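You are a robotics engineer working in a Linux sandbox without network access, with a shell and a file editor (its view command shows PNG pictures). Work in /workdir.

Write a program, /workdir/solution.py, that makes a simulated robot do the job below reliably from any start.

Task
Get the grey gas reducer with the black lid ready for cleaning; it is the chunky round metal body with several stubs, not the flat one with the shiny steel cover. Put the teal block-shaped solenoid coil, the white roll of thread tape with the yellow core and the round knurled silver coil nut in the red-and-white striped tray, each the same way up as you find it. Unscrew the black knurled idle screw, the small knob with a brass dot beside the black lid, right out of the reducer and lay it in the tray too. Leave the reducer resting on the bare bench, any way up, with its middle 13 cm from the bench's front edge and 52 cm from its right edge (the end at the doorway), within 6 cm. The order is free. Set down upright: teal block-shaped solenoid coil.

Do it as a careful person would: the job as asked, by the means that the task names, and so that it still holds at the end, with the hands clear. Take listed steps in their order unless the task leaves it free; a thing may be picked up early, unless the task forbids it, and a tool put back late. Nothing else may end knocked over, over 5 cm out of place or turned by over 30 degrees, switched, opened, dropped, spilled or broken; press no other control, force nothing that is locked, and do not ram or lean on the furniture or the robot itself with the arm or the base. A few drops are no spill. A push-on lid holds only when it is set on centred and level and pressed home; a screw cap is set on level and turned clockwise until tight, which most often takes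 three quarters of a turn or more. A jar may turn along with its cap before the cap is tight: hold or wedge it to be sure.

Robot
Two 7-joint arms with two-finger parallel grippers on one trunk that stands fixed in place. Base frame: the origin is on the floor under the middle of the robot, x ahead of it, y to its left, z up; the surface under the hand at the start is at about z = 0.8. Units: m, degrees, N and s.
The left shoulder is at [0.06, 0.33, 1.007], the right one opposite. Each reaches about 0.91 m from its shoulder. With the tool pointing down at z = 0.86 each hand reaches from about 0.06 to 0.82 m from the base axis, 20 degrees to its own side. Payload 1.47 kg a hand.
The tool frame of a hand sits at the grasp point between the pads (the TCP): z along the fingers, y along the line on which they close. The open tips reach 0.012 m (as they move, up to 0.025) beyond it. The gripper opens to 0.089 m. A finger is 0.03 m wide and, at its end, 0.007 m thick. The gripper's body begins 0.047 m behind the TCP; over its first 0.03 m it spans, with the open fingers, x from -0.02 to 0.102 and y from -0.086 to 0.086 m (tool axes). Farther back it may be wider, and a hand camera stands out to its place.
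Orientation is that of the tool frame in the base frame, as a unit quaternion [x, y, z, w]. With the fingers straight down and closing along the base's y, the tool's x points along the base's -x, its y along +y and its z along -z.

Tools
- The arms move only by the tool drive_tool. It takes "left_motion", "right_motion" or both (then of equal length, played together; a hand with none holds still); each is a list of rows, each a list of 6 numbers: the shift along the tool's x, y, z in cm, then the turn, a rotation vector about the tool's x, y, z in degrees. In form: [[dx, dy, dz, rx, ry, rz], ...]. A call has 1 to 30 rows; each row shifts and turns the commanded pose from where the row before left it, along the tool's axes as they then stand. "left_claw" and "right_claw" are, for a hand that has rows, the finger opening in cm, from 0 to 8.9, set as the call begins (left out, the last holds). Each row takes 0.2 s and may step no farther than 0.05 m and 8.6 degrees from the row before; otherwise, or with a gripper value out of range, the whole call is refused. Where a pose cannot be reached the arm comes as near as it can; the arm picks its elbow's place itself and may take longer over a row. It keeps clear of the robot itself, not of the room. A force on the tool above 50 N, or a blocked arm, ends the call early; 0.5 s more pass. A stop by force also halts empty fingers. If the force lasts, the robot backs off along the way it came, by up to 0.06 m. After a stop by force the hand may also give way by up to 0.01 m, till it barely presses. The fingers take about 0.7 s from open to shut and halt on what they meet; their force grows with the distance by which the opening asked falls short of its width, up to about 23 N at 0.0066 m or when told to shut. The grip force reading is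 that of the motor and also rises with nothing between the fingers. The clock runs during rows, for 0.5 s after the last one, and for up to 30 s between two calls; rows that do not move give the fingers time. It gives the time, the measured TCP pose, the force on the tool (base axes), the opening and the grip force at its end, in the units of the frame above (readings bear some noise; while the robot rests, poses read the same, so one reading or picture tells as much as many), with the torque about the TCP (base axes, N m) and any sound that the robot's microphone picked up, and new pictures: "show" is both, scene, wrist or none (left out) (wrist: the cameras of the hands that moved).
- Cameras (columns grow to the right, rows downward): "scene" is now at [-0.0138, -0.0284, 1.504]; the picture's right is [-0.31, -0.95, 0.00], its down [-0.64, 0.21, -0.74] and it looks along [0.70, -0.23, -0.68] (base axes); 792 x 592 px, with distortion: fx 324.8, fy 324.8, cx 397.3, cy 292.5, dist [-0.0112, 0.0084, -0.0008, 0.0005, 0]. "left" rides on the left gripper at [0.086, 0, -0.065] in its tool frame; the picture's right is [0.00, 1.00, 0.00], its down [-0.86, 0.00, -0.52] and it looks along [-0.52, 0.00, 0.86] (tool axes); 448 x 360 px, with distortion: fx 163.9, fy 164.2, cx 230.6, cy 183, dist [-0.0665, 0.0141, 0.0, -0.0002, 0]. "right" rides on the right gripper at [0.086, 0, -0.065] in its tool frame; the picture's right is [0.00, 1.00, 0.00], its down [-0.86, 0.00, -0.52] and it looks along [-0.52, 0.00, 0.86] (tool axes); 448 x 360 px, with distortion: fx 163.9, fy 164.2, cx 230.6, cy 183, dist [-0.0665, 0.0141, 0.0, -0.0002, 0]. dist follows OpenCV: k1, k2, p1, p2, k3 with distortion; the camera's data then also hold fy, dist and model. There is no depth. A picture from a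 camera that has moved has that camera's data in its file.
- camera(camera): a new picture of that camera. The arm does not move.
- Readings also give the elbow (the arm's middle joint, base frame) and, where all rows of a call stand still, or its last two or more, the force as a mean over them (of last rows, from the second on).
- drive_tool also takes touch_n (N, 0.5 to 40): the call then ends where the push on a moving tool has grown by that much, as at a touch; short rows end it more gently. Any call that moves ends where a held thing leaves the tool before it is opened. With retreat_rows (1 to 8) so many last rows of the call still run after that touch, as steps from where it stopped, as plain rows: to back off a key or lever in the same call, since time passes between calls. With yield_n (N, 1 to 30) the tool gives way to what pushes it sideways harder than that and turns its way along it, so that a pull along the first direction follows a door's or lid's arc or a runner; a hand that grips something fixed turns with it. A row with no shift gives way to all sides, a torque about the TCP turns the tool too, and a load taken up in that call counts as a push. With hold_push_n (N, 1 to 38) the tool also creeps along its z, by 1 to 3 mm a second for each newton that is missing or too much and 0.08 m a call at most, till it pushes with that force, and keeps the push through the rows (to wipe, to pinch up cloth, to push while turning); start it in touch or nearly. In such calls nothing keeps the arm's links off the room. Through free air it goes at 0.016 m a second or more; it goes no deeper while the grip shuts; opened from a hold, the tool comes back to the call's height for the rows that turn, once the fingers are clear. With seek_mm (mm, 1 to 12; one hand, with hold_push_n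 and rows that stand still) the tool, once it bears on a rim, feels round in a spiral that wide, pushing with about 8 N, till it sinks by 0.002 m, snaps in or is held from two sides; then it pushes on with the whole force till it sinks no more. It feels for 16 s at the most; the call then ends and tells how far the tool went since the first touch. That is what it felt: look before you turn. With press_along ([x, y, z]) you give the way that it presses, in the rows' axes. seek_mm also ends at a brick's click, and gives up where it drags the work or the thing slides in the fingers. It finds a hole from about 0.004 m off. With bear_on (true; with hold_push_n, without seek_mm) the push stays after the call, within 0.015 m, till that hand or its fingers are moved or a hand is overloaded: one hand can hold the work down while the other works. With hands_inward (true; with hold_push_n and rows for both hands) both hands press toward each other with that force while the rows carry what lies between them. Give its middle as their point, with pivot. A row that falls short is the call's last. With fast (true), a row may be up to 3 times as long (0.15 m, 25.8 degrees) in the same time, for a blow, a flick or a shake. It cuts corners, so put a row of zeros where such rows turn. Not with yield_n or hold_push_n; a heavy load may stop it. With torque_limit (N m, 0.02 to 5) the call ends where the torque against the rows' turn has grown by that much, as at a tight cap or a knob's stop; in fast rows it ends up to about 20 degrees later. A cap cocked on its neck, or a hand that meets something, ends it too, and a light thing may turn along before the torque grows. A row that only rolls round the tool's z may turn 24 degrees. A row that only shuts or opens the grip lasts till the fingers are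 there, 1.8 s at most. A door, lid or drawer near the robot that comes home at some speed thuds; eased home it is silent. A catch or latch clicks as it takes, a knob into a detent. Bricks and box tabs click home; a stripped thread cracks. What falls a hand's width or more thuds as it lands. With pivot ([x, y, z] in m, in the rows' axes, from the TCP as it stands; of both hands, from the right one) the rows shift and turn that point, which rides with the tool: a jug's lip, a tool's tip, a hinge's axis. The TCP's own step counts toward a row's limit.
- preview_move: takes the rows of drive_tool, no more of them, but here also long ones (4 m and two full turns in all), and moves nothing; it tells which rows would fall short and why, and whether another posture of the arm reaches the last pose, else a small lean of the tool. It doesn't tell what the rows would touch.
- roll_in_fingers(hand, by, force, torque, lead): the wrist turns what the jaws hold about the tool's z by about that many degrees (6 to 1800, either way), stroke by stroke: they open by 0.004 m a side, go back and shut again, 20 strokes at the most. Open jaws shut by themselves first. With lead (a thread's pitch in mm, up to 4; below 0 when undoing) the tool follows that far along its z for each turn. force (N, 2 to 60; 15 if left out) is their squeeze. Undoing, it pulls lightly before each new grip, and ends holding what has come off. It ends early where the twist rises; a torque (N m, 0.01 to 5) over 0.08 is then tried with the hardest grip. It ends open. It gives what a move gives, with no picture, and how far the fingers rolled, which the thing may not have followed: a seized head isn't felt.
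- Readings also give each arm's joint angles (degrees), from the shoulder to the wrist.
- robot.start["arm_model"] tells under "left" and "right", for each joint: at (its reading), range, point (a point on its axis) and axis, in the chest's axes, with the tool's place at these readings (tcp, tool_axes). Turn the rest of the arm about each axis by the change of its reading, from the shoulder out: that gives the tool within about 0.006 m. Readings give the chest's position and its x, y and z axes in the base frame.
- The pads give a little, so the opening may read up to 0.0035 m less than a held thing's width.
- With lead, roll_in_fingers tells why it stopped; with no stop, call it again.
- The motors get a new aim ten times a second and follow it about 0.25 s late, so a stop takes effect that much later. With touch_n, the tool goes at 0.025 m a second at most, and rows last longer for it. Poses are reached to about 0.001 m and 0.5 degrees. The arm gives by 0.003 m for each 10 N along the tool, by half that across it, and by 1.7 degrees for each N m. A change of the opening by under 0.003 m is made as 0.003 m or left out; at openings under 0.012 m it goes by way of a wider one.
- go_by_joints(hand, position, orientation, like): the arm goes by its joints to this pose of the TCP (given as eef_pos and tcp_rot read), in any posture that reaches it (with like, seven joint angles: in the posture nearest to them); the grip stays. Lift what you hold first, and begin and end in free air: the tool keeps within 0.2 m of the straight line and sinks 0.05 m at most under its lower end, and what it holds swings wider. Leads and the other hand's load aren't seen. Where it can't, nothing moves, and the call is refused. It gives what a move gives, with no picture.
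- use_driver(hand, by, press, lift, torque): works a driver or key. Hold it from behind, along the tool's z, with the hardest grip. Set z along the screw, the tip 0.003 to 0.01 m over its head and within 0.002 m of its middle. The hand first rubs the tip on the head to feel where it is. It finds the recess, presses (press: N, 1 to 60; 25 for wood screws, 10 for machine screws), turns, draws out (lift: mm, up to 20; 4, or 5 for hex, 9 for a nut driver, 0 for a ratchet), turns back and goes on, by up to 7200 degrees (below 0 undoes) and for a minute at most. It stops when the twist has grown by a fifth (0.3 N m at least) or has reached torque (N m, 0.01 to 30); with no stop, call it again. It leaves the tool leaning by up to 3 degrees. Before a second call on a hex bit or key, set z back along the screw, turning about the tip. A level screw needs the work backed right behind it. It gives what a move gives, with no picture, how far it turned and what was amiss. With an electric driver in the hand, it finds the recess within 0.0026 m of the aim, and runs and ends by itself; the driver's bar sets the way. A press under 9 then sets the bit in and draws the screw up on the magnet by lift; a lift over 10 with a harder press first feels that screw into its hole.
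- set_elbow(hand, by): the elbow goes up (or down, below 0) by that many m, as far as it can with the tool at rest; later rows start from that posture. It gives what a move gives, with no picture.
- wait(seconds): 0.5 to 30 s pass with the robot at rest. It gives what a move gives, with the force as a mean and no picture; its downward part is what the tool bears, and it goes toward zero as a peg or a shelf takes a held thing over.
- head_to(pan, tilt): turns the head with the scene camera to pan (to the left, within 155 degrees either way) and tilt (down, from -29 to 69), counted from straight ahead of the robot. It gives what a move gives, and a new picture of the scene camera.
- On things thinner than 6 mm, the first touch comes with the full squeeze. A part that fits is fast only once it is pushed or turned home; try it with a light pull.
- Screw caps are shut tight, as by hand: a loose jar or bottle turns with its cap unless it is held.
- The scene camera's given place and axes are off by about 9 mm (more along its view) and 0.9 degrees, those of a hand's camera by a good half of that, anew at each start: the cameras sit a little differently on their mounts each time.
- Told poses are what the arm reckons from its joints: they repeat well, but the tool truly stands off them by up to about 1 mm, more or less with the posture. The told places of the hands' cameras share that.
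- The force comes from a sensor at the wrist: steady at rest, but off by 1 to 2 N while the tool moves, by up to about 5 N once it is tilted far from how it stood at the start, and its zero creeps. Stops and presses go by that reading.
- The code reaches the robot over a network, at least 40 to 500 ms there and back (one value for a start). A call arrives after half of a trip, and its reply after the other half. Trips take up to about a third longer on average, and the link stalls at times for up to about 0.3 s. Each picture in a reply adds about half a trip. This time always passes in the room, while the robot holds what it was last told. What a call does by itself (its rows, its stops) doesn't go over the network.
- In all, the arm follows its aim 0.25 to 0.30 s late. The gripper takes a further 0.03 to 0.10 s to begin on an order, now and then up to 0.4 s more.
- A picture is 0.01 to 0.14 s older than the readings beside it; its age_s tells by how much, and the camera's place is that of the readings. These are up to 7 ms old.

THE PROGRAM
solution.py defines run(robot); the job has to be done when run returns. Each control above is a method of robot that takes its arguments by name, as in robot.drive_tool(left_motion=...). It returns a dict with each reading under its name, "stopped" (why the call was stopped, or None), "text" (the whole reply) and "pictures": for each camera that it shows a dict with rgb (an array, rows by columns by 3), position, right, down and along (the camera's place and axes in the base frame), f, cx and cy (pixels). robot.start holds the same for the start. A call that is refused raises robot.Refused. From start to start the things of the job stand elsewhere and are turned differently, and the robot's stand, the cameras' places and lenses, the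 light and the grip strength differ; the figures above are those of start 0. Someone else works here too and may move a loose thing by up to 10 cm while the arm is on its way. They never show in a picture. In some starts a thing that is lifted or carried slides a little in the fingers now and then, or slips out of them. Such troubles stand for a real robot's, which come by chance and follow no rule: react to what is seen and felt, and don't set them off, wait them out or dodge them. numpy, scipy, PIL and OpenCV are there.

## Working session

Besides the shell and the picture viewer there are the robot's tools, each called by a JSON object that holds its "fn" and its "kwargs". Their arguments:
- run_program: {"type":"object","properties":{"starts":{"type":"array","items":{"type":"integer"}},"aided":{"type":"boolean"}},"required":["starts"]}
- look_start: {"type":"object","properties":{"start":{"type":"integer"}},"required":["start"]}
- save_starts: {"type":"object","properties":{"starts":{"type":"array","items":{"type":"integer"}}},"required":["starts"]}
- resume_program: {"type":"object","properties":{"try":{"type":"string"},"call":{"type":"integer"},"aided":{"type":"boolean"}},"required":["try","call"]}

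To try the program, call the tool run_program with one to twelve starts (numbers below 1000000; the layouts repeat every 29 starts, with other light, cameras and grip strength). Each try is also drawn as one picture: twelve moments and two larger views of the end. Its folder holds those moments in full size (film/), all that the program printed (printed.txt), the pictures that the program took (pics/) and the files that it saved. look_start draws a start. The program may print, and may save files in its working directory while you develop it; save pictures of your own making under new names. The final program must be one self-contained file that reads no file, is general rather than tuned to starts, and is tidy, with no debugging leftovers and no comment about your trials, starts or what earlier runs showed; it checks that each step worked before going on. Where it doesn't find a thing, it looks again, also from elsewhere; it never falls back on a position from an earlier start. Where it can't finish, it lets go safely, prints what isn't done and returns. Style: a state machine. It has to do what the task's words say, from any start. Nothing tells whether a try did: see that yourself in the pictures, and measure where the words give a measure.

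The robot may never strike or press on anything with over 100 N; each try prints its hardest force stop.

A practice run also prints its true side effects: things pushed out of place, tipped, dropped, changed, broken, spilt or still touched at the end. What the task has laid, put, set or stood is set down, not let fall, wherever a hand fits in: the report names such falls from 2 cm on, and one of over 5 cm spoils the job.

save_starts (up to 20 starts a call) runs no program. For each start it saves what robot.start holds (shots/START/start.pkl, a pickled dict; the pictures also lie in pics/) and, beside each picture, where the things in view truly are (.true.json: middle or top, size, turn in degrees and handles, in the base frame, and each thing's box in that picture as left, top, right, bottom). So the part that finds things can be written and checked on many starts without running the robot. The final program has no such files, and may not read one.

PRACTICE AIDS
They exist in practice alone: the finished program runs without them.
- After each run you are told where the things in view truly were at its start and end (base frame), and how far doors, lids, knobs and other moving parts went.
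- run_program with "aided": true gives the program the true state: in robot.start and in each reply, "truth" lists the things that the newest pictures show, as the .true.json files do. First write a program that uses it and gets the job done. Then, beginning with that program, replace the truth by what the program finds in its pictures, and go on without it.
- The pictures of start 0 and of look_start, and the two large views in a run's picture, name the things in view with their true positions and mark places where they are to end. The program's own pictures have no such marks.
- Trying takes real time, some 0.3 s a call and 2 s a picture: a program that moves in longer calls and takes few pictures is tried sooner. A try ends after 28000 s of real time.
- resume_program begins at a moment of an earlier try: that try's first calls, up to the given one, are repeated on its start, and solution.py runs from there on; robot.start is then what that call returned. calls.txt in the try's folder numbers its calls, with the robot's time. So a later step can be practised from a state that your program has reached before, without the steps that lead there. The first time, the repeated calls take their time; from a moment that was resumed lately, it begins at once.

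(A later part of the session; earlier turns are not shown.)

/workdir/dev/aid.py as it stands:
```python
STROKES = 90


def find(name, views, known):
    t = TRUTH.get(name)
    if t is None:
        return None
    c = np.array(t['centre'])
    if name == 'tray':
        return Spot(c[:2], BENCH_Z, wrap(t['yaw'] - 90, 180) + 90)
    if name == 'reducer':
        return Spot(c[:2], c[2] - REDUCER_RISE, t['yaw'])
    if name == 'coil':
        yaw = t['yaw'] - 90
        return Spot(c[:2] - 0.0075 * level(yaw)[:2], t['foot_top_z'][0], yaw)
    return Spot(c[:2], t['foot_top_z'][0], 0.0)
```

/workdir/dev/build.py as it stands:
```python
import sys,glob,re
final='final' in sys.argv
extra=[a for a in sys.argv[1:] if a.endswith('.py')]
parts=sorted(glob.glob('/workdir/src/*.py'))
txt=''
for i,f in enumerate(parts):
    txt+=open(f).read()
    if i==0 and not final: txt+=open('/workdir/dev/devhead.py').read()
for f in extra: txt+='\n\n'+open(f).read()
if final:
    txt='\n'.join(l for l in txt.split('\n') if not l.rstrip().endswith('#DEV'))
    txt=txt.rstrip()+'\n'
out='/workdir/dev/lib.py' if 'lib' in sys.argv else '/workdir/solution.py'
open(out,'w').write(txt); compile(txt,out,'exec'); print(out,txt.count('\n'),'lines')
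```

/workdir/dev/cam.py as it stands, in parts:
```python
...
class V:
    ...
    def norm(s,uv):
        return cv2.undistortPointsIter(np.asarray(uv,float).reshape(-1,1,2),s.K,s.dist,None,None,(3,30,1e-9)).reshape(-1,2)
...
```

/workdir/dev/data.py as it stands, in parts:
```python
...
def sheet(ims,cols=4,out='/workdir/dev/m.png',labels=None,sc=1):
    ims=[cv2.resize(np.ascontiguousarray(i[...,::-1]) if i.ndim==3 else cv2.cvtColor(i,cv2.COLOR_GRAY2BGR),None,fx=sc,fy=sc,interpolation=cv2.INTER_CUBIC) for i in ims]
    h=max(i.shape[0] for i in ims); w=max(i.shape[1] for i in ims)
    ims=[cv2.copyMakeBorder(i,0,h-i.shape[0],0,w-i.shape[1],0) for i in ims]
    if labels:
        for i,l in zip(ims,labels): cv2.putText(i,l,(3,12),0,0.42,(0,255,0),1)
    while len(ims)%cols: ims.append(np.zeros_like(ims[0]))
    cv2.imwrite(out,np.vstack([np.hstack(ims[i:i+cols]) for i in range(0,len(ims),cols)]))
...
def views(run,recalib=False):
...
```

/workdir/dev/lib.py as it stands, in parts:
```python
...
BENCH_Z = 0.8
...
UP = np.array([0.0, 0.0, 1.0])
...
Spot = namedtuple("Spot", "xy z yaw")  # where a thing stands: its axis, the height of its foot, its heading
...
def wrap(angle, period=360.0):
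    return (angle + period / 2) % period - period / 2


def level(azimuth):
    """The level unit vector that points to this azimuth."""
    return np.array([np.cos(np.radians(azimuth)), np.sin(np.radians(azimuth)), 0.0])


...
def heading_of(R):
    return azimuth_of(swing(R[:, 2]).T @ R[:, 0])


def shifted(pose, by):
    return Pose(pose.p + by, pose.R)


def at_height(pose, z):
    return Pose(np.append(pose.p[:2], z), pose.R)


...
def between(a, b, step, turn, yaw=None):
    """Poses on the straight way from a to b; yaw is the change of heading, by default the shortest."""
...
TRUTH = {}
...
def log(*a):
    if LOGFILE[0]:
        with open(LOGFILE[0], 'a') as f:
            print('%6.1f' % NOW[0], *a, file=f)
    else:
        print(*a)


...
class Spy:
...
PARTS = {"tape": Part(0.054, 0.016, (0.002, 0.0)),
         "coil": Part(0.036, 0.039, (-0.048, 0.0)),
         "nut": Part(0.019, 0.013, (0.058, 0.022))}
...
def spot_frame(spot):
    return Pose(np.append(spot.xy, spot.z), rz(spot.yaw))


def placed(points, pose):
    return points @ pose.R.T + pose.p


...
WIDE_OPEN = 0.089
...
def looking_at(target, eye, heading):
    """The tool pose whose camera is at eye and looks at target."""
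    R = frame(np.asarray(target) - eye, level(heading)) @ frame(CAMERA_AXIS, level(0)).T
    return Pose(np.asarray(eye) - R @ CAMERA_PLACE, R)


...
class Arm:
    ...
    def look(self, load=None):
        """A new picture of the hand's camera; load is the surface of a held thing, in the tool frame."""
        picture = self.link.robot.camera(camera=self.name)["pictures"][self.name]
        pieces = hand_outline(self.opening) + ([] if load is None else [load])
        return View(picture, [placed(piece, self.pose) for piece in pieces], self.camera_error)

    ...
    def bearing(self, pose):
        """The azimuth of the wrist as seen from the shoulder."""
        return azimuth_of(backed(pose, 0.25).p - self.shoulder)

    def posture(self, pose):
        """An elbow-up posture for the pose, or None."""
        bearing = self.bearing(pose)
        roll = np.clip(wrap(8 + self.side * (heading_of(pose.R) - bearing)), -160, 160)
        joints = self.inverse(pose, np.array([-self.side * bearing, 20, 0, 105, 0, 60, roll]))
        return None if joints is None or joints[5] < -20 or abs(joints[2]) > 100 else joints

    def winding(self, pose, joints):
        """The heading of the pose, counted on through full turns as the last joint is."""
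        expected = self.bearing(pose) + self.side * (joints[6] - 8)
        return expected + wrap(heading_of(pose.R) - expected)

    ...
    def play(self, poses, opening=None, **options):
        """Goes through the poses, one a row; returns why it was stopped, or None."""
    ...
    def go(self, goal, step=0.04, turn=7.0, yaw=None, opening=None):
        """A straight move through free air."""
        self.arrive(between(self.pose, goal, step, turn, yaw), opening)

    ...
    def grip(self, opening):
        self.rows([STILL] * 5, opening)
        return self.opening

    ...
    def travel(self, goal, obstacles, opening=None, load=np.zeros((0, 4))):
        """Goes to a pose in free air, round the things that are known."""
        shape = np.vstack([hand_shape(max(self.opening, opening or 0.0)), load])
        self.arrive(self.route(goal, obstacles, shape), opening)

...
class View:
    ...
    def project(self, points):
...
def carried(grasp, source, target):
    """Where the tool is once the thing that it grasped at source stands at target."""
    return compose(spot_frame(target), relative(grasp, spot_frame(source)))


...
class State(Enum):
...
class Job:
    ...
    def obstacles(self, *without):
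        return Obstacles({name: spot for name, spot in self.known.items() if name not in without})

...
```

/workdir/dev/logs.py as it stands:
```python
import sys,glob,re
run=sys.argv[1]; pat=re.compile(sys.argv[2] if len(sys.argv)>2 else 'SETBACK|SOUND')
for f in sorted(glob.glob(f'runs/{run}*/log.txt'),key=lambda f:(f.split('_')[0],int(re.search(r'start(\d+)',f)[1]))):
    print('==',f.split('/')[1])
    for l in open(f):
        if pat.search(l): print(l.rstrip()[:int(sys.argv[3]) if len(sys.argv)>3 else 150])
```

View /workdir/dev/m.png

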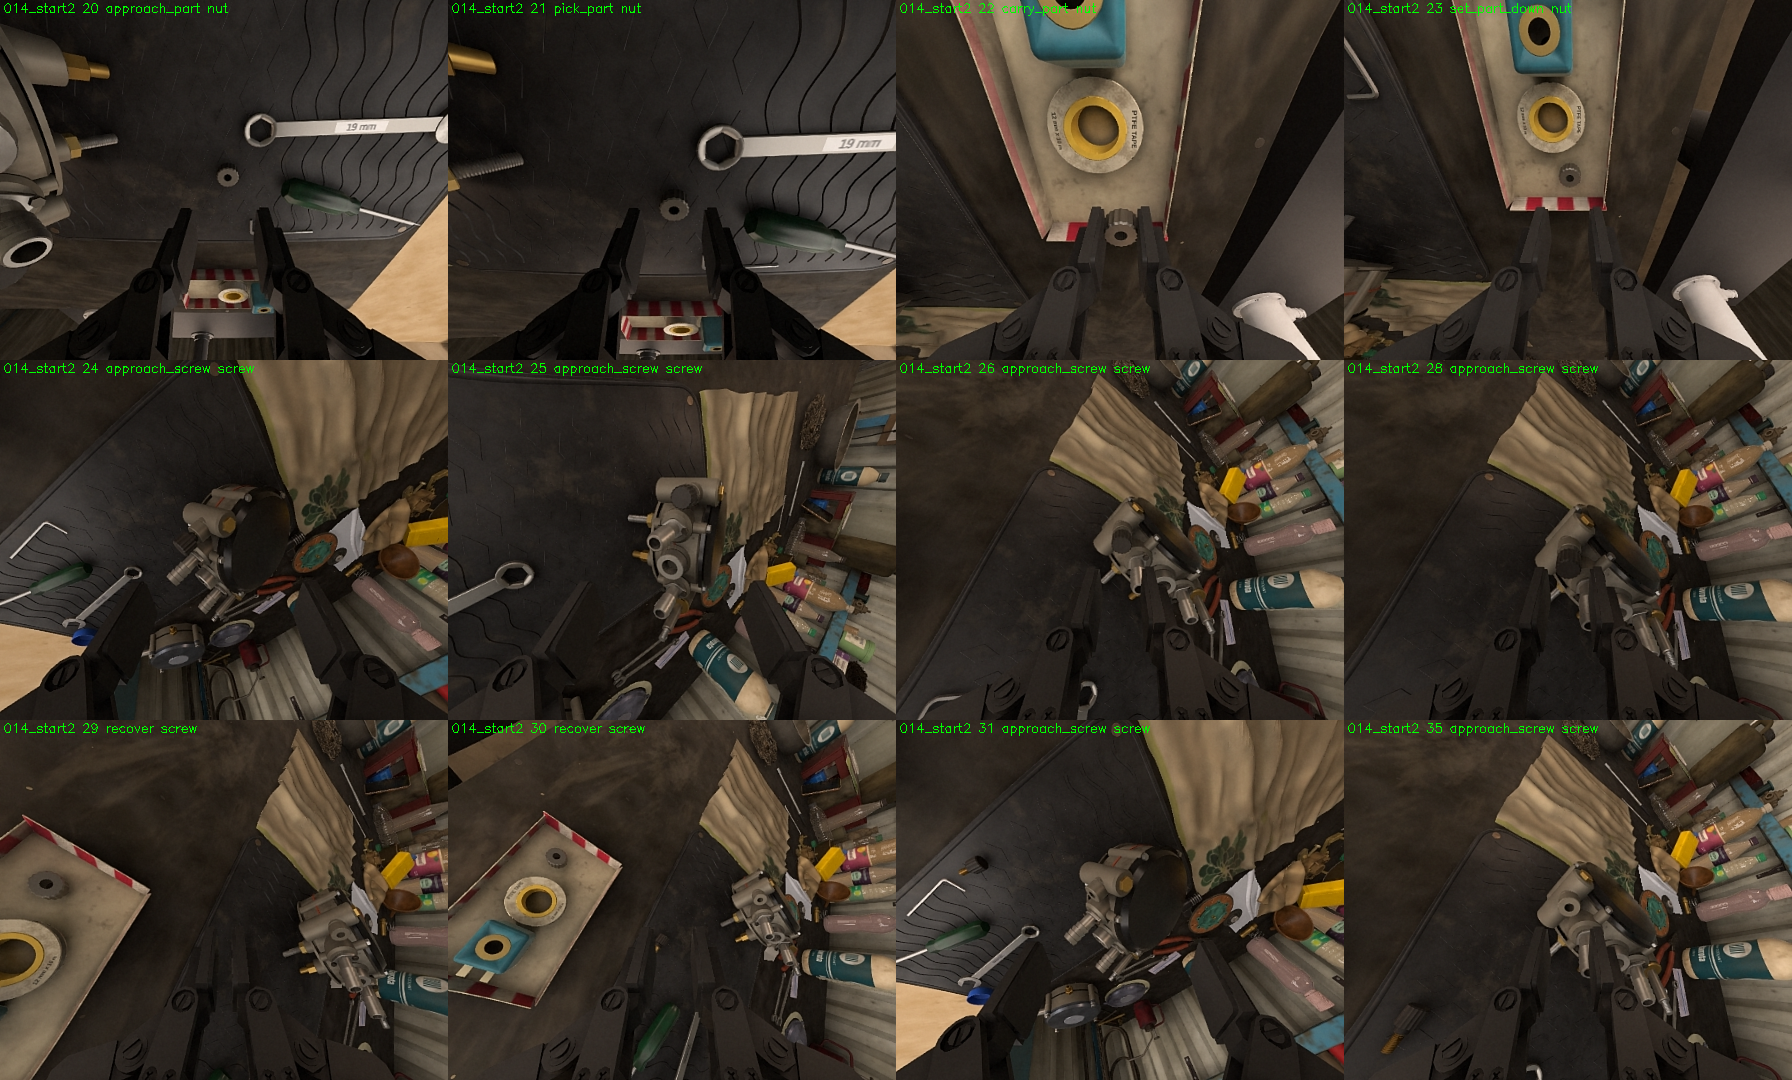

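```bash
cd /workdir && cat > dev/e8.py <<'EOF'


import random as _random


class Drop(Job):
    def choose(self):
        self.task = next((t for t in ("tape", "coil", "nut") if t not in self.done and self.tries[t] < 3), None)
        if self.task is None:
            return State.FINISH
        self.tries[self.task] += 1
        return State.APPROACH_PART

    def carry_part(self):
        arm, grasp, target = self.plan
        name, source, tray = self.task, self.known[self.task], self.known["tray"]
        rnd = _random.Random(int(1e6 * (abs(self.link.robot.start["left_eef_pos"][0]) + grasp.p[1] + 1)))
        along = {"tape": 0.055, "coil": -0.055, "nut": 0.0}[name]
        off = rnd.uniform(-0.35, 0.35) * PARTS[name].width
        xy = placed(np.array([along, -0.055 + off, 0]), spot_frame(tray))[:2]
        turn = rnd.choice([0, 90, 180, 0, 180]) + rnd.uniform(-15, 15)
        goal = Spot(xy, BENCH_Z + 0.030, source.yaw + wrap(turn - source.yaw))
        release = carried(grasp, source, goal)
        if arm.posture(release) is None or abs(wrap(heading_of(release.R) - arm.bearing(release))) > 150:
            goal = goal._replace(yaw=source.yaw)
            release = carried(grasp, source, goal)
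        yaw = arm.winding(release, arm.posture(release)) - arm.winding(arm.pose, arm.joints)
        start = shifted(grasp, 0.05 * UP)
        arm.play(between(arm.pose, start, 0.02, 5.0) + between(start, at_height(release, start.p[2]), 0.035, 7.0, yaw) + [release] * 2)
        arm.grip(PARTS[name].width + 0.03)
        arm.go(shifted(arm.pose, 0.09 * UP))
        arm.look()
        log('DROP', name, round(off * 1000), round(goal.yaw), TRUTH[name])
        self.known.pop(name)
        self.done.add(name)
        c = np.array(TRUTH[name]['centre'])
        for az in (-100, -20, 70, 140):
            pose = looking_at(c, c + 0.08 * level(az) + 0.165 * UP, az)
            try:
                arm.travel(pose, self.obstacles(), opening=WIDE_OPEN)
                arm.look()
            except Setback as s:
                log('skip', s)
        return State.CHOOSE


def run(robot):
    Drop(Spy(robot)).run()
EOF
python3 dev/build.py dev/aid.py dev/e8.py
```

```text
/workdir/solution.py 1206 lines
```

{"fn": "run_program", "kwargs": {"starts": [10,11,12,13,14,15,16,17], "aided": true}}

```text
start 10: the program ran to its end; ended at 127 s after 66 calls; force stops 0; side effects: coil nut tipped; knurled coil nut was let fall 3 cm into its place; picture: runs/015_start10/film.png
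truly, at the start (base frame, m): teal solenoid coil middle [0.645, -0.002, 0.825], turned -125.0 degrees; striped card tray top [0.46, -0.07, 0.802], turned -90.0 degrees; thread tape spool middle [0.623, 0.074, 0.813], turned -2.0 degrees; knurled coil nut middle [0.705, -0.06, 0.811], turned -90.0 degrees; black-lidded gas reducer middle [0.783, 0.082, 0.857], turned 168.0 degrees; bench front strip top [0.46, 0.28, 0.8], turned -90.0 degrees; striped card tray middle [0.46, -0.07, 0.81], turned -90.0 degrees; black knurled idle screw middle [0.707, 0.069, 0.912], turned 168.0 degrees; hex key middle [0.625, -0.131, 0.807], turned -88.0 degrees; green screwdriver middle [0.662, -0.216, 0.817], turned -107.0 degrees
truly, at the end (base frame, m): teal solenoid coil middle [0.683, 0.056, 0.825], turned -133.0 degrees; striped card tray top [0.46, -0.07, 0.802], turned -90.0 degrees; thread tape spool middle [0.531, -0.015, 0.821], turned -20.0 degrees; knurled coil nut middle [0.521, -0.064, 0.81], turned -90.0 degrees; black-lidded gas reducer middle [0.783, 0.082, 0.857], turned 168.0 degrees; bench front strip top [0.46, 0.28, 0.8], turned -90.0 degrees; cotton waste wad middle [0.672, 0.758, 0.82]

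start 11: the program ran to its end; ended at 166 s after 77 calls; force stops 0; side effects: coil nut tipped; picture: runs/015_start11/film.png
truly, at the start (base frame, m): teal solenoid coil middle [0.595, -0.052, 0.825], turned -125.0 degrees; striped card tray top [0.41, -0.12, 0.802], turned -90.0 degrees; thread tape spool middle [0.577, 0.097, 0.813], turned -81.0 degrees; knurled coil nut middle [0.655, -0.11, 0.811], turned -90.0 degrees; black-lidded gas reducer middle [0.733, 0.032, 0.857], turned 168.0 degrees; bench front strip top [0.41, 0.23, 0.8], turned -90.0 degrees; striped card tray middle [0.41, -0.12, 0.81], turned -90.0 degrees; black knurled idle screw middle [0.657, 0.019, 0.912], turned 168.0 degrees; hex key middle [0.575, -0.181, 0.807], turned -88.0 degrees; green screwdriver middle [0.612, -0.266, 0.817], turned -107.0 degrees
truly, at the end (base frame, m): teal solenoid coil middle [0.416, -0.165, 0.824], turned -71.0 degrees; striped card tray top [0.41, -0.12, 0.802], turned -90.0 degrees; thread tape spool middle [0.569, 0.083, 0.813], turned -110.0 degrees; knurled coil nut middle [0.499, -0.122, 0.806], turned 85.0 degrees; black-lidded gas reducer middle [0.733, 0.032, 0.857], turned 168.0 degrees; bench front strip top [0.41, 0.23, 0.8], turned -90.0 degrees; cotton waste wad middle [0.622, 0.708, 0.82]

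start 12: the program ran to its end; ended at 164 s after 75 calls; force stops 0; side effects: coil nut tipped; knurled coil nut was let fall 3 cm into its place; picture: runs/015_start12/film.png
truly, at the start (base frame, m): teal solenoid coil middle [0.595, -0.052, 0.825], turned -125.0 degrees; striped card tray top [0.41, -0.12, 0.802], turned -90.0 degrees; thread tape spool middle [0.569, 0.051, 0.813], turned -171.0 degrees; knurled coil nut middle [0.655, -0.11, 0.811], turned -90.0 degrees; black-lidded gas reducer middle [0.733, 0.032, 0.857], turned 168.0 degrees; bench front strip top [0.41, 0.23, 0.8], turned -90.0 degrees; black knurled idle screw middle [0.657, 0.019, 0.912], turned 168.0 degrees; striped card tray middle [0.41, -0.12, 0.81], turned -90.0 degrees; hex key middle [0.575, -0.181, 0.807], turned -88.0 degrees
truly, at the end (base frame, m): teal solenoid coil middle [0.547, -0.092, 0.825], turned -125.0 degrees; striped card tray top [0.41, -0.12, 0.802], turned -90.0 degrees; thread tape spool middle [0.449, -0.06, 0.824], turned 8.0 degrees; knurled coil nut middle [0.518, -0.111, 0.81], turned -80.0 degrees; black-lidded gas reducer middle [0.733, 0.032, 0.857], turned 168.0 degrees; bench front strip top [0.41, 0.23, 0.8], turned -90.0 degrees; cotton waste wad middle [0.622, 0.708, 0.82]

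start 13: the program ran to its end; ended at 154 s after 73 calls; force stops 0; side effects: coil nut tipped; coil tipped; picture: runs/015_start13/film.png
truly, at the start (base frame, m): teal solenoid coil middle [0.645, -0.052, 0.825], turned -125.0 degrees; striped card tray top [0.46, -0.12, 0.802], turned -90.0 degrees; thread tape spool middle [0.625, 0.119, 0.813], turned -147.0 degrees; knurled coil nut middle [0.705, -0.11, 0.811], turned -90.0 degrees; black-lidded gas reducer middle [0.783, 0.032, 0.857], turned 168.0 degrees; bench front strip top [0.46, 0.23, 0.8], turned -90.0 degrees; striped card tray middle [0.46, -0.12, 0.81], turned -90.0 degrees; black knurled idle screw middle [0.707, 0.019, 0.912], turned 168.0 degrees; hex key middle [0.625, -0.181, 0.807], turned -88.0 degrees; green screwdriver middle [0.662, -0.266, 0.817], turned -107.0 degrees
truly, at the end (base frame, m): teal solenoid coil middle [0.465, -0.177, 0.825], turned -88.0 degrees; striped card tray top [0.46, -0.12, 0.802], turned -90.0 degrees; thread tape spool middle [0.529, -0.061, 0.821], turned -155.0 degrees; knurled coil nut middle [0.52, -0.121, 0.81], turned -90.0 degrees; black-lidded gas reducer middle [0.783, 0.032, 0.857], turned 168.0 degrees; bench front strip top [0.46, 0.23, 0.8], turned -90.0 degrees; cotton waste wad middle [0.672, 0.708, 0.82]

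start 14: the program ran to its end; ended at 149 s after 82 calls; force stops 0; side effects: coil nut tipped; coil tipped; knurled coil nut was let fall 3 cm into its place; picture: runs/015_start14/film.png
truly, at the start (base frame, m): teal solenoid coil middle [0.595, -0.052, 0.825], turned -125.0 degrees; striped card tray top [0.41, -0.12, 0.802], turned -90.0 degrees; thread tape spool middle [0.581, 0.056, 0.813], turned -87.0 degrees; knurled coil nut middle [0.655, -0.11, 0.811], turned -90.0 degrees; black-lidded gas reducer middle [0.733, 0.032, 0.857], turned 168.0 degrees; bench front strip top [0.41, 0.23, 0.8], turned -90.0 degrees; striped card tray middle [0.41, -0.12, 0.81], turned -90.0 degrees; black knurled idle screw middle [0.657, 0.019, 0.912], turned 168.0 degrees; hex key middle [0.575, -0.181, 0.807], turned -88.0 degrees
truly, at the end (base frame, m): teal solenoid coil middle [0.43, -0.168, 0.822], turned 144.0 degrees; striped card tray top [0.41, -0.12, 0.802], turned -90.0 degrees; thread tape spool middle [0.479, -0.062, 0.821], turned -91.0 degrees; knurled coil nut middle [0.497, -0.126, 0.806], turned -116.0 degrees; black-lidded gas reducer middle [0.733, 0.032, 0.857], turned 168.0 degrees; bench front strip top [0.41, 0.23, 0.8], turned -90.0 degrees; cotton waste wad middle [0.622, 0.708, 0.82]

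start 15: the program ran to its end; ended at 104 s after 65 calls; force stops 0; side effects: coil nut tipped; knurled coil nut was let fall 3 cm into its place; picture: runs/015_start15/film.png
truly, at the start (base frame, m): teal solenoid coil middle [0.645, -0.052, 0.825], turned -125.0 degrees; striped card tray top [0.46, -0.12, 0.802], turned -90.0 degrees; thread tape spool middle [0.63, 0.095, 0.813], turned -179.0 degrees; knurled coil nut middle [0.705, -0.11, 0.811], turned -90.0 degrees; black-lidded gas reducer middle [0.783, 0.032, 0.857], turned 168.0 degrees; bench front strip top [0.46, 0.23, 0.8], turned -90.0 degrees; striped card tray middle [0.46, -0.12, 0.81], turned -90.0 degrees; hex key middle [0.625, -0.181, 0.807], turned -88.0 degrees; black knurled idle screw middle [0.707, 0.019, 0.912], turned 168.0 degrees; green screwdriver middle [0.662, -0.266, 0.817], turned -107.0 degrees
truly, at the end (base frame, m): teal solenoid coil middle [0.732, -0.047, 0.825], turned -127.0 degrees; striped card tray top [0.46, -0.12, 0.802], turned -90.0 degrees; thread tape spool middle [0.524, -0.064, 0.823], turned 160.0 degrees; knurled coil nut middle [0.546, -0.117, 0.806], turned -64.0 degrees; black-lidded gas reducer middle [0.783, 0.032, 0.857], turned 168.0 degrees; bench front strip top [0.46, 0.23, 0.8], turned -90.0 degrees; cotton waste wad middle [0.672, 0.708, 0.82]

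start 16: the program ran to its end; ended at 145 s after 77 calls; force stops 0; side effects: coil nut tipped; knurled coil nut was let fall 3 cm into its place; picture: runs/015_start16/film.png
truly, at the start (base frame, m): teal solenoid coil middle [0.595, -0.052, 0.825], turned -125.0 degrees; striped card tray top [0.41, -0.12, 0.802], turned -90.0 degrees; thread tape spool middle [0.572, 0.047, 0.813], turned 176.0 degrees; knurled coil nut middle [0.655, -0.11, 0.811], turned -90.0 degrees; black-lidded gas reducer middle [0.733, 0.032, 0.857], turned 168.0 degrees; bench front strip top [0.41, 0.23, 0.8], turned -90.0 degrees; black knurled idle screw middle [0.657, 0.019, 0.912], turned 168.0 degrees; striped card tray middle [0.41, -0.12, 0.81], turned -90.0 degrees; hex key middle [0.575, -0.181, 0.807], turned -88.0 degrees
truly, at the end (base frame, m): teal solenoid coil middle [0.462, -0.196, 0.841], turned 176.0 degrees; striped card tray top [0.41, -0.12, 0.802], turned -90.0 degrees; thread tape spool middle [0.479, -0.064, 0.822], turned 2.0 degrees; knurled coil nut middle [0.497, -0.123, 0.806], turned 52.0 degrees; black-lidded gas reducer middle [0.733, 0.032, 0.857], turned 168.0 degrees; bench front strip top [0.41, 0.23, 0.8], turned -90.0 degrees; cotton waste wad middle [0.622, 0.708, 0.82]

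start 17: the program ran to its end; ended at 131 s after 75 calls; force stops 0; side effects: none; picture: runs/015_start17/film.png
truly, at the start (base frame, m): teal solenoid coil middle [0.595, -0.002, 0.825], turned -125.0 degrees; striped card tray top [0.41, -0.07, 0.802], turned -90.0 degrees; thread tape spool middle [0.572, 0.121, 0.813], turned 12.0 degrees; knurled coil nut middle [0.655, -0.06, 0.811], turned -90.0 degrees; black-lidded gas reducer middle [0.733, 0.083, 0.857], turned 168.0 degrees; bench front strip top [0.41, 0.28, 0.8], turned -90.0 degrees; striped card tray middle [0.41, -0.07, 0.81], turned -90.0 degrees; hex key middle [0.575, -0.131, 0.807], turned -88.0 degrees; black knurled idle screw middle [0.657, 0.07, 0.912], turned 168.0 degrees; green screwdriver middle [0.612, -0.216, 0.817], turned -107.0 degrees
truly, at the end (base frame, m): teal solenoid coil middle [0.415, -0.112, 0.824], turned -73.0 degrees; striped card tray top [0.41, -0.07, 0.802], turned -90.0 degrees; thread tape spool middle [0.476, -0.012, 0.823], turned 26.0 degrees; knurled coil nut middle [0.463, -0.07, 0.827], turned -103.0 degrees; black-lidded gas reducer middle [0.733, 0.083, 0.857], turned 168.0 degrees; bench front strip top [0.41, 0.28, 0.8], turned -90.0 degrees; cotton waste wad middle [0.622, 0.758, 0.82]; floral cloth middle [0.718, 0.428, 0.804], its own corners [[0.534, 0.634, 0.801], [0.549, 0.22, 0.801], [0.893, 0.22, 0.801], [0.877, 0.644, 0.801]], 84% lying open
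```

```bash
cd /workdir && python3 dev/logs.py 015 'SETBACK|DROP|~|SOUND' 175 | sed "s/'name': '[a-z ]*', //; s/'size': \[[0-9., ]*\], //"
```

```text
== 015_start10
  41.5    ~ tape [0.623, 0.074, 0.813] -2.0 0 -> [0.528, -0.015, 0.838] -14.0 0
  43.5    ~ tape [0.528, -0.015, 0.838] -14.0 0 -> [0.531, -0.015, 0.821] -20.0 31
  45.0 DROP tape -14 -8 {'centre': [0.531, -0.015, 0.821], 'yaw': -20.0, 'tilt': 31, 'foot_top_z': [0.796, 0.846]}
  73.9    ~ coil [0.645, -0.002, 0.825] -125.0 0 -> [0.683, 0.056, 0.825] -133.0 0
  75.2 SETBACK no way was found to take the coil to the tray
  80.0 SETBACK no way was found to take the coil to the tray
  99.4    ~ nut [0.705, -0.061, 0.812] -90.0 0 -> [0.516, -0.07, 0.835] -59.0 0
 101.7    ~ nut [0.516, -0.07, 0.835] -59.0 0 -> [0.521, -0.064, 0.81] -90.0 90
 103.1 DROP nut -1 0 {'centre': [0.521, -0.064, 0.81], 'yaw': -90.0, 'tilt': 90, 'foot_top_z': [0.8, 0.819]}
== 015_start11
  42.9    ~ tape [0.576, 0.097, 0.814] -81.0 1 -> [0.569, 0.083, 0.813] -110.0 0
  46.7 DROP tape -10 -179 {'centre': [0.569, 0.083, 0.813], 'yaw': -110.0, 'tilt': 0, 'foot_top_z': [0.805, 0.821]}
  87.6    ~ coil [0.596, -0.052, 0.825] -125.0 0 -> [0.45, -0.17, 0.849] -125.0 0
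  89.6    ~ coil [0.45, -0.17, 0.849] -125.0 0 -> [0.416, -0.165, 0.824] -71.0 0
  91.8 DROP coil 7 -215 {'centre': [0.416, -0.165, 0.824], 'yaw': -71.0, 'tilt': 0, 'foot_top_z': [0.804, 0.843]}
 129.0    ~ nut [0.655, -0.109, 0.812] -90.0 0 -> [0.468, -0.121, 0.837] 82.0 1
 131.0    ~ nut [0.468, -0.121, 0.837] 82.0 1 -> [0.499, -0.122, 0.806] 85.0 180
 132.6 DROP nut -3 171 {'centre': [0.499, -0.122, 0.806], 'yaw': 85.0, 'tilt': 180, 'foot_top_z': [0.8, 0.813]}
== 015_start12
  52.8    ~ tape [0.569, 0.051, 0.813] -171.0 0 -> [0.466, -0.061, 0.864] 7.0 0
  54.4    ~ tape [0.466, -0.061, 0.864] 7.0 0 -> [0.462, -0.065, 0.838] 0.0 0
  56.6    ~ tape [0.462, -0.065, 0.838] 0.0 0 -> [0.462, -0.064, 0.829] 0.0 0
  58.2 DROP tape 3 171 {'centre': [0.462, -0.064, 0.829], 'yaw': 0.0, 'tilt': 0, 'foot_top_z': [0.821, 0.837]}
  96.2    ~ coil [0.595, -0.053, 0.825] -126.0 0 -> [0.547, -0.092, 0.825] -125.0 0
 100.3 DROP coil -4 -215 {'centre': [0.547, -0.092, 0.825], 'yaw': -125.0, 'tilt': 0, 'foot_top_z': [0.805, 0.844]}
 135.2    ~ nut [0.655, -0.109, 0.812] -90.0 1 -> [0.471, -0.12, 0.837] -77.0 1
 137.3    ~ tape [0.462, -0.064, 0.829] 0.0 0 -> [0.449, -0.06, 0.824] 8.0 27
 137.3    ~ nut [0.471, -0.12, 0.837] -77.0 1 -> [0.518, -0.111, 0.81] -80.0 90
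 139.1 DROP nut -5 12 {'centre': [0.518, -0.111, 0.81], 'yaw': -80.0, 'tilt': 90, 'foot_top_z': [0.8, 0.819]}
== 015_start13
  40.3    ~ tape [0.625, 0.119, 0.813] -147.0 0 -> [0.526, -0.067, 0.838] -147.0 0
  42.7    ~ tape [0.526, -0.067, 0.838] -147.0 0 -> [0.528, -0.067, 0.822] -143.0 32
  44.2 DROP tape -10 0 {'centre': [0.528, -0.067, 0.822], 'yaw': -143.0, 'tilt': 32, 'foot_top_z': [0.795, 0.849]}
  86.0    ~ coil [0.645, -0.053, 0.825] -125.0 0 -> [0.497, -0.176, 0.847] -89.0 3
  88.0    ~ coil [0.497, -0.176, 0.847] -89.0 3 -> [0.465, -0.177, 0.825] -88.0 69
  89.7 DROP coil 11 -179 {'centre': [0.465, -0.177, 0.825], 'yaw': -88.0, 'tilt': 69, 'foot_top_z': [0.794, 0.855]}
 125.7    ~ nut [0.705, -0.112, 0.812] -90.0 1 -> [0.515, -0.121, 0.837] -90.0 1
 127.9    ~ tape [0.528, -0.067, 0.822] -143.0 32 -> [0.529, -0.061, 0.821] -155.0 31
 127.9    ~ nut [0.515, -0.121, 0.837] -90.0 1 -> [0.52, -0.121, 0.81] -90.0 90
 129.4 DROP nut 0 0 {'centre': [0.52, -0.121, 0.81], 'yaw': -90.0, 'tilt': 90, 'foot_top_z': [0.8, 0.819]}
== 015_start14
  38.3    ~ tape [0.581, 0.055, 0.813] -87.0 0 -> [0.476, -0.065, 0.838] -87.0 1
  40.4    ~ tape [0.476, -0.065, 0.838] -87.0 1 -> [0.479, -0.062, 0.821] -91.0 32
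  41.6 DROP tape -11 0 {'centre': [0.479, -0.062, 0.821], 'yaw': -91.0, 'tilt': 32, 'foot_top_z': [0.8, 0.843]}
  81.0    ~ coil [0.595, -0.052, 0.825] -124.0 0 -> [0.461, -0.168, 0.845] 179.0 4
  83.1    ~ coil [0.461, -0.168, 0.845] 179.0 4 -> [0.452, -0.168, 0.839] 179.0 26
  84.4    ~ coil [0.452, -0.168, 0.839] 179.0 26 -> [0.43, -0.168, 0.822] 114.0 90
  84.4 DROP coil 5 -271 {'centre': [0.43, -0.168, 0.822], 'yaw': 114.0, 'tilt': 90, 'foot_top_z': [0.804, 0.84]}
 103.9    ~ nut [0.655, -0.11, 0.811] -90.0 0 -> [0.716, -0.084, 0.811] -76.0 0
 103.9    ~ nut [0.716, -0.084, 0.811] -76.0 0 -> [0.72, -0.082, 0.811] -76.0 0
 107.8    ~ nut [0.72, -0.082, 0.811] -76.0 0 -> [0.746, -0.07, 0.811] -80.0 0
 120.9    ~ nut [0.746, -0.07, 0.812] -80.0 0 -> [0.472, -0.122, 0.838] -91.0 1
 122.7    ~ coil [0.43, -0.168, 0.822] 114.0 90 -> [0.43, -0.168, 0.822] 144.0 90
 122.7    ~ nut [0.472, -0.122, 0.838] -91.0 1 -> [0.497, -0.126, 0.806] -116.0 180
 124.1 DROP nut -6 -12 {'centre': [0.497, -0.126, 0.806], 'yaw': -116.0, 'tilt': 180, 'foot_top_z': [0.8, 0.813]}
== 015_start15
  32.0    ~ tape [0.63, 0.095, 0.814] -179.0 0 -> [0.519, -0.065, 0.84] 167.0 0
  34.0    ~ tape [0.519, -0.065, 0.84] 167.0 0 -> [0.524, -0.064, 0.823] 160.0 39
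  35.3 DROP tape -5 -14 {'centre': [0.524, -0.064, 0.823], 'yaw': 160.0, 'tilt': 39, 'foot_top_z': [0.796, 0.851]}
  57.6    ~ coil [0.645, -0.052, 0.825] -125.0 0 -> [0.732, -0.047, 0.825] -127.0 0
  58.7 SETBACK no way was found to take the coil to the tray
  62.4 SETBACK no way was found to take the coil to the tray
  78.7    ~ nut [0.705, -0.109, 0.812] -90.0 0 -> [0.517, -0.121, 0.836] -90.0 0
  80.7    ~ nut [0.517, -0.121, 0.836] -90.0 0 -> [0.546, -0.117, 0.806] -64.0 180
  81.9 DROP nut -4 0 {'centre': [0.546, -0.117, 0.806], 'yaw': -64.0, 'tilt': 180, 'foot_top_z': [0.8, 0.813]}
== 015_start16
  41.8    ~ tape [0.572, 0.048, 0.813] 176.0 0 -> [0.476, -0.063, 0.838] 3.0 1
  43.8    ~ tape [0.476, -0.063, 0.838] 3.0 1 -> [0.479, -0.063, 0.822] 2.0 31
  45.1 DROP tape -12 -172 {'centre': [0.479, -0.063, 0.822], 'yaw': 2.0, 'tilt': 31, 'foot_top_z': [0.8, 0.844]}
  78.7    ~ coil [0.596, -0.051, 0.825] -125.0 0 -> [0.463, -0.168, 0.85] 169.0 1
  80.8    ~ coil [0.463, -0.168, 0.85] 169.0 1 -> [0.463, -0.168, 0.841] 169.0 0
  82.0 DROP coil 3 -280 {'centre': [0.463, -0.168, 0.841], 'yaw': 169.0, 'tilt': 0, 'foot_top_z': [0.821, 0.86]}
 116.0    ~ coil [0.463, -0.168, 0.841] 169.0 0 -> [0.466, -0.169, 0.845] 174.0 32
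 116.0    ~ nut [0.655, -0.109, 0.812] -90.0 0 -> [0.469, -0.119, 0.837] 79.0 0
 117.9    ~ coil [0.466, -0.169, 0.845] 174.0 32 -> [0.463, -0.183, 0.845] 174.0 25
 117.9    ~ nut [0.469, -0.119, 0.837] 79.0 0 -> [0.497, -0.123, 0.806] 52.0 180
 119.1    ~ coil [0.463, -0.183, 0.845] 174.0 25 -> [0.462, -0.196, 0.841] 176.0 0
 119.1 DROP nut -4 169 {'centre': [0.497, -0.123, 0.806], 'yaw': 52.0, 'tilt': 180, 'foot_top_z': [0.8, 0.813]}
== 015_start17
  36.4    ~ tape [0.572, 0.121, 0.813] 12.0 0 -> [0.471, -0.015, 0.839] 25.0 0
  38.4    ~ tape [0.471, -0.015, 0.839] 25.0 0 -> [0.476, -0.013, 0.823] 27.0 36
  39.6 DROP tape -7 12 {'centre': [0.476, -0.013, 0.823], 'yaw': 27.0, 'tilt': 36, 'foot_top_z': [0.795, 0.851]}
  76.2    ~ coil [0.595, -0.003, 0.825] -125.0 0 -> [0.45, -0.121, 0.848] -125.0 0
  78.2    ~ coil [0.45, -0.121, 0.848] -125.0 0 -> [0.423, -0.105, 0.824] -75.0 0
  79.5 DROP coil 9 -215 {'centre': [0.423, -0.105, 0.824], 'yaw': -75.0, 'tilt': 0, 'foot_top_z': [0.804, 0.843]}
 107.8    ~ nut [0.655, -0.061, 0.812] -90.0 0 -> [0.462, -0.071, 0.838] -103.0 1
 109.8    ~ coil [0.423, -0.105, 0.824] -75.0 0 -> [0.415, -0.112, 0.824] -73.0 0
 109.8    ~ nut [0.462, -0.071, 0.838] -103.0 1 -> [0.463, -0.07, 0.827] -103.0 0
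 111.0 DROP nut 2 -13 {'centre': [0.463, -0.07, 0.827], 'yaw': -103.0, 'tilt': 0, 'foot_top_z': [0.821, 0.834]}
```

```bash
cd /workdir/dev && cat > t9.py <<'EOF'
import sys; sys.path.insert(0,'/workdir/dev')
from data import *; import lib; from lib import *
name=sys.argv[1]; half=float(sys.argv[2])
ims=[];lab=[]
for run in sys.argv[3:]:
    recs=views(run)
    for r in recs:
        if r['task']==name and r['chain'][-1] in('carry_part',):
            c=np.array(r['truth'][name]['centre']); v=r['v']; u=v.project(c); s=int(2*half/np.linalg.norm(v.p-c)*164)
            im=cv2.resize(cv2.getRectSubPix(v.rgb,(s,s),tuple(u)),(280,280),interpolation=cv2.INTER_CUBIC)
            ims.append(np.uint8(255*(im/255)**0.7)); lab.append(f"{run[4:]} {r['i']} tilt {r['truth'][name]['tilt']}")
sheet(ims,5,labels=lab)
EOF
python3 t9.py nut 0.03 015_start10 015_start11 015_start12 015_start14 015_start17
```

```text
   calib 701 1190 [ 0.15  5.69 -0.12 -0.08 -0.12  0.13]
   calib 628 1074 [ 3.81  0.71 -5.52 -0.21  0.06  0.65]
   calib 621 1058 [ 0.8   5.12 -0.11 -0.23  0.12 -0.32]
   calib 771 1215 [ 1.57  0.67 -5.69 -0.31 -0.43 -0.35]
   calib 842 1375 [-1.02  0.95  1.   -0.08  0.15  0.42]
```

View /workdir/dev/m.png

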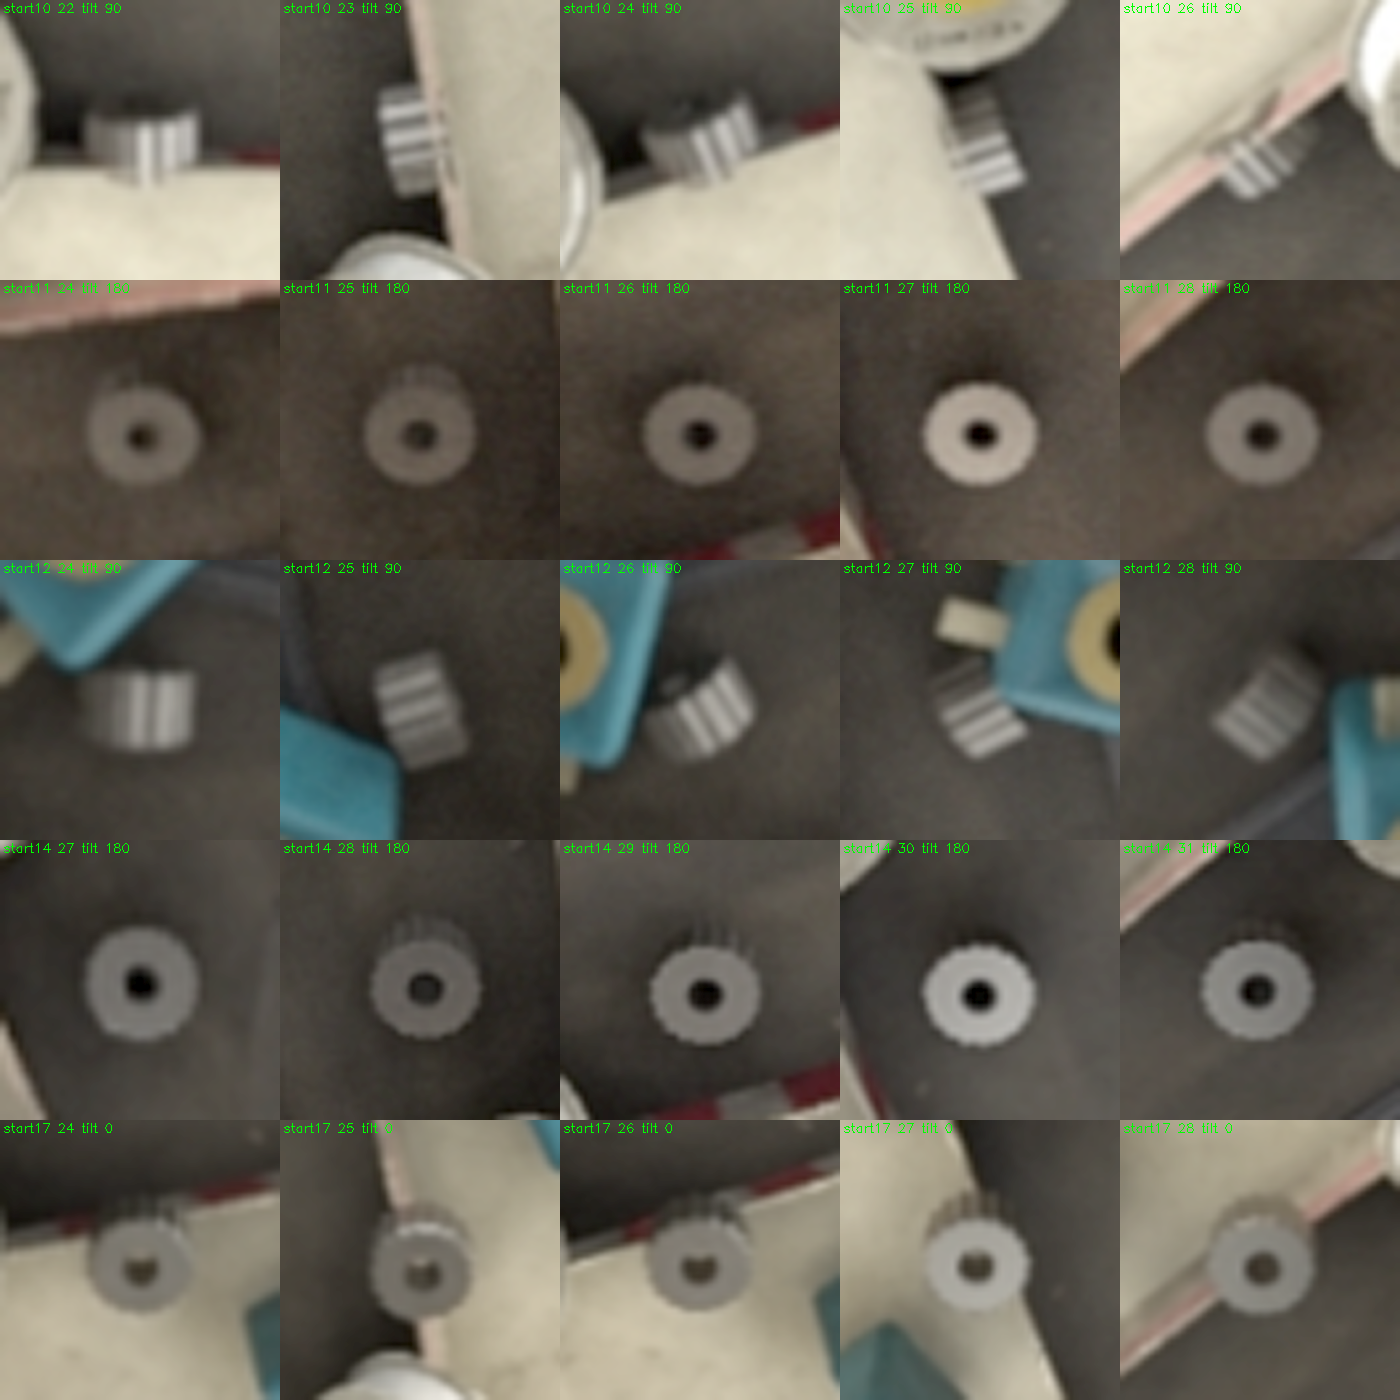

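```bash
cd /workdir/dev && python3 t9.py coil 0.05 015_start13 015_start14 015_start17 >/dev/null && cp m.png m2.png && python3 t9.py tape 0.05 015_start10 015_start15 > /dev/null && python3 -c "
import cv2,numpy as np
cv2.imwrite('m.png',np.vstack([cv2.imread('m2.png'),cv2.imread('m.png')]))"
```

```text
(no output)
```

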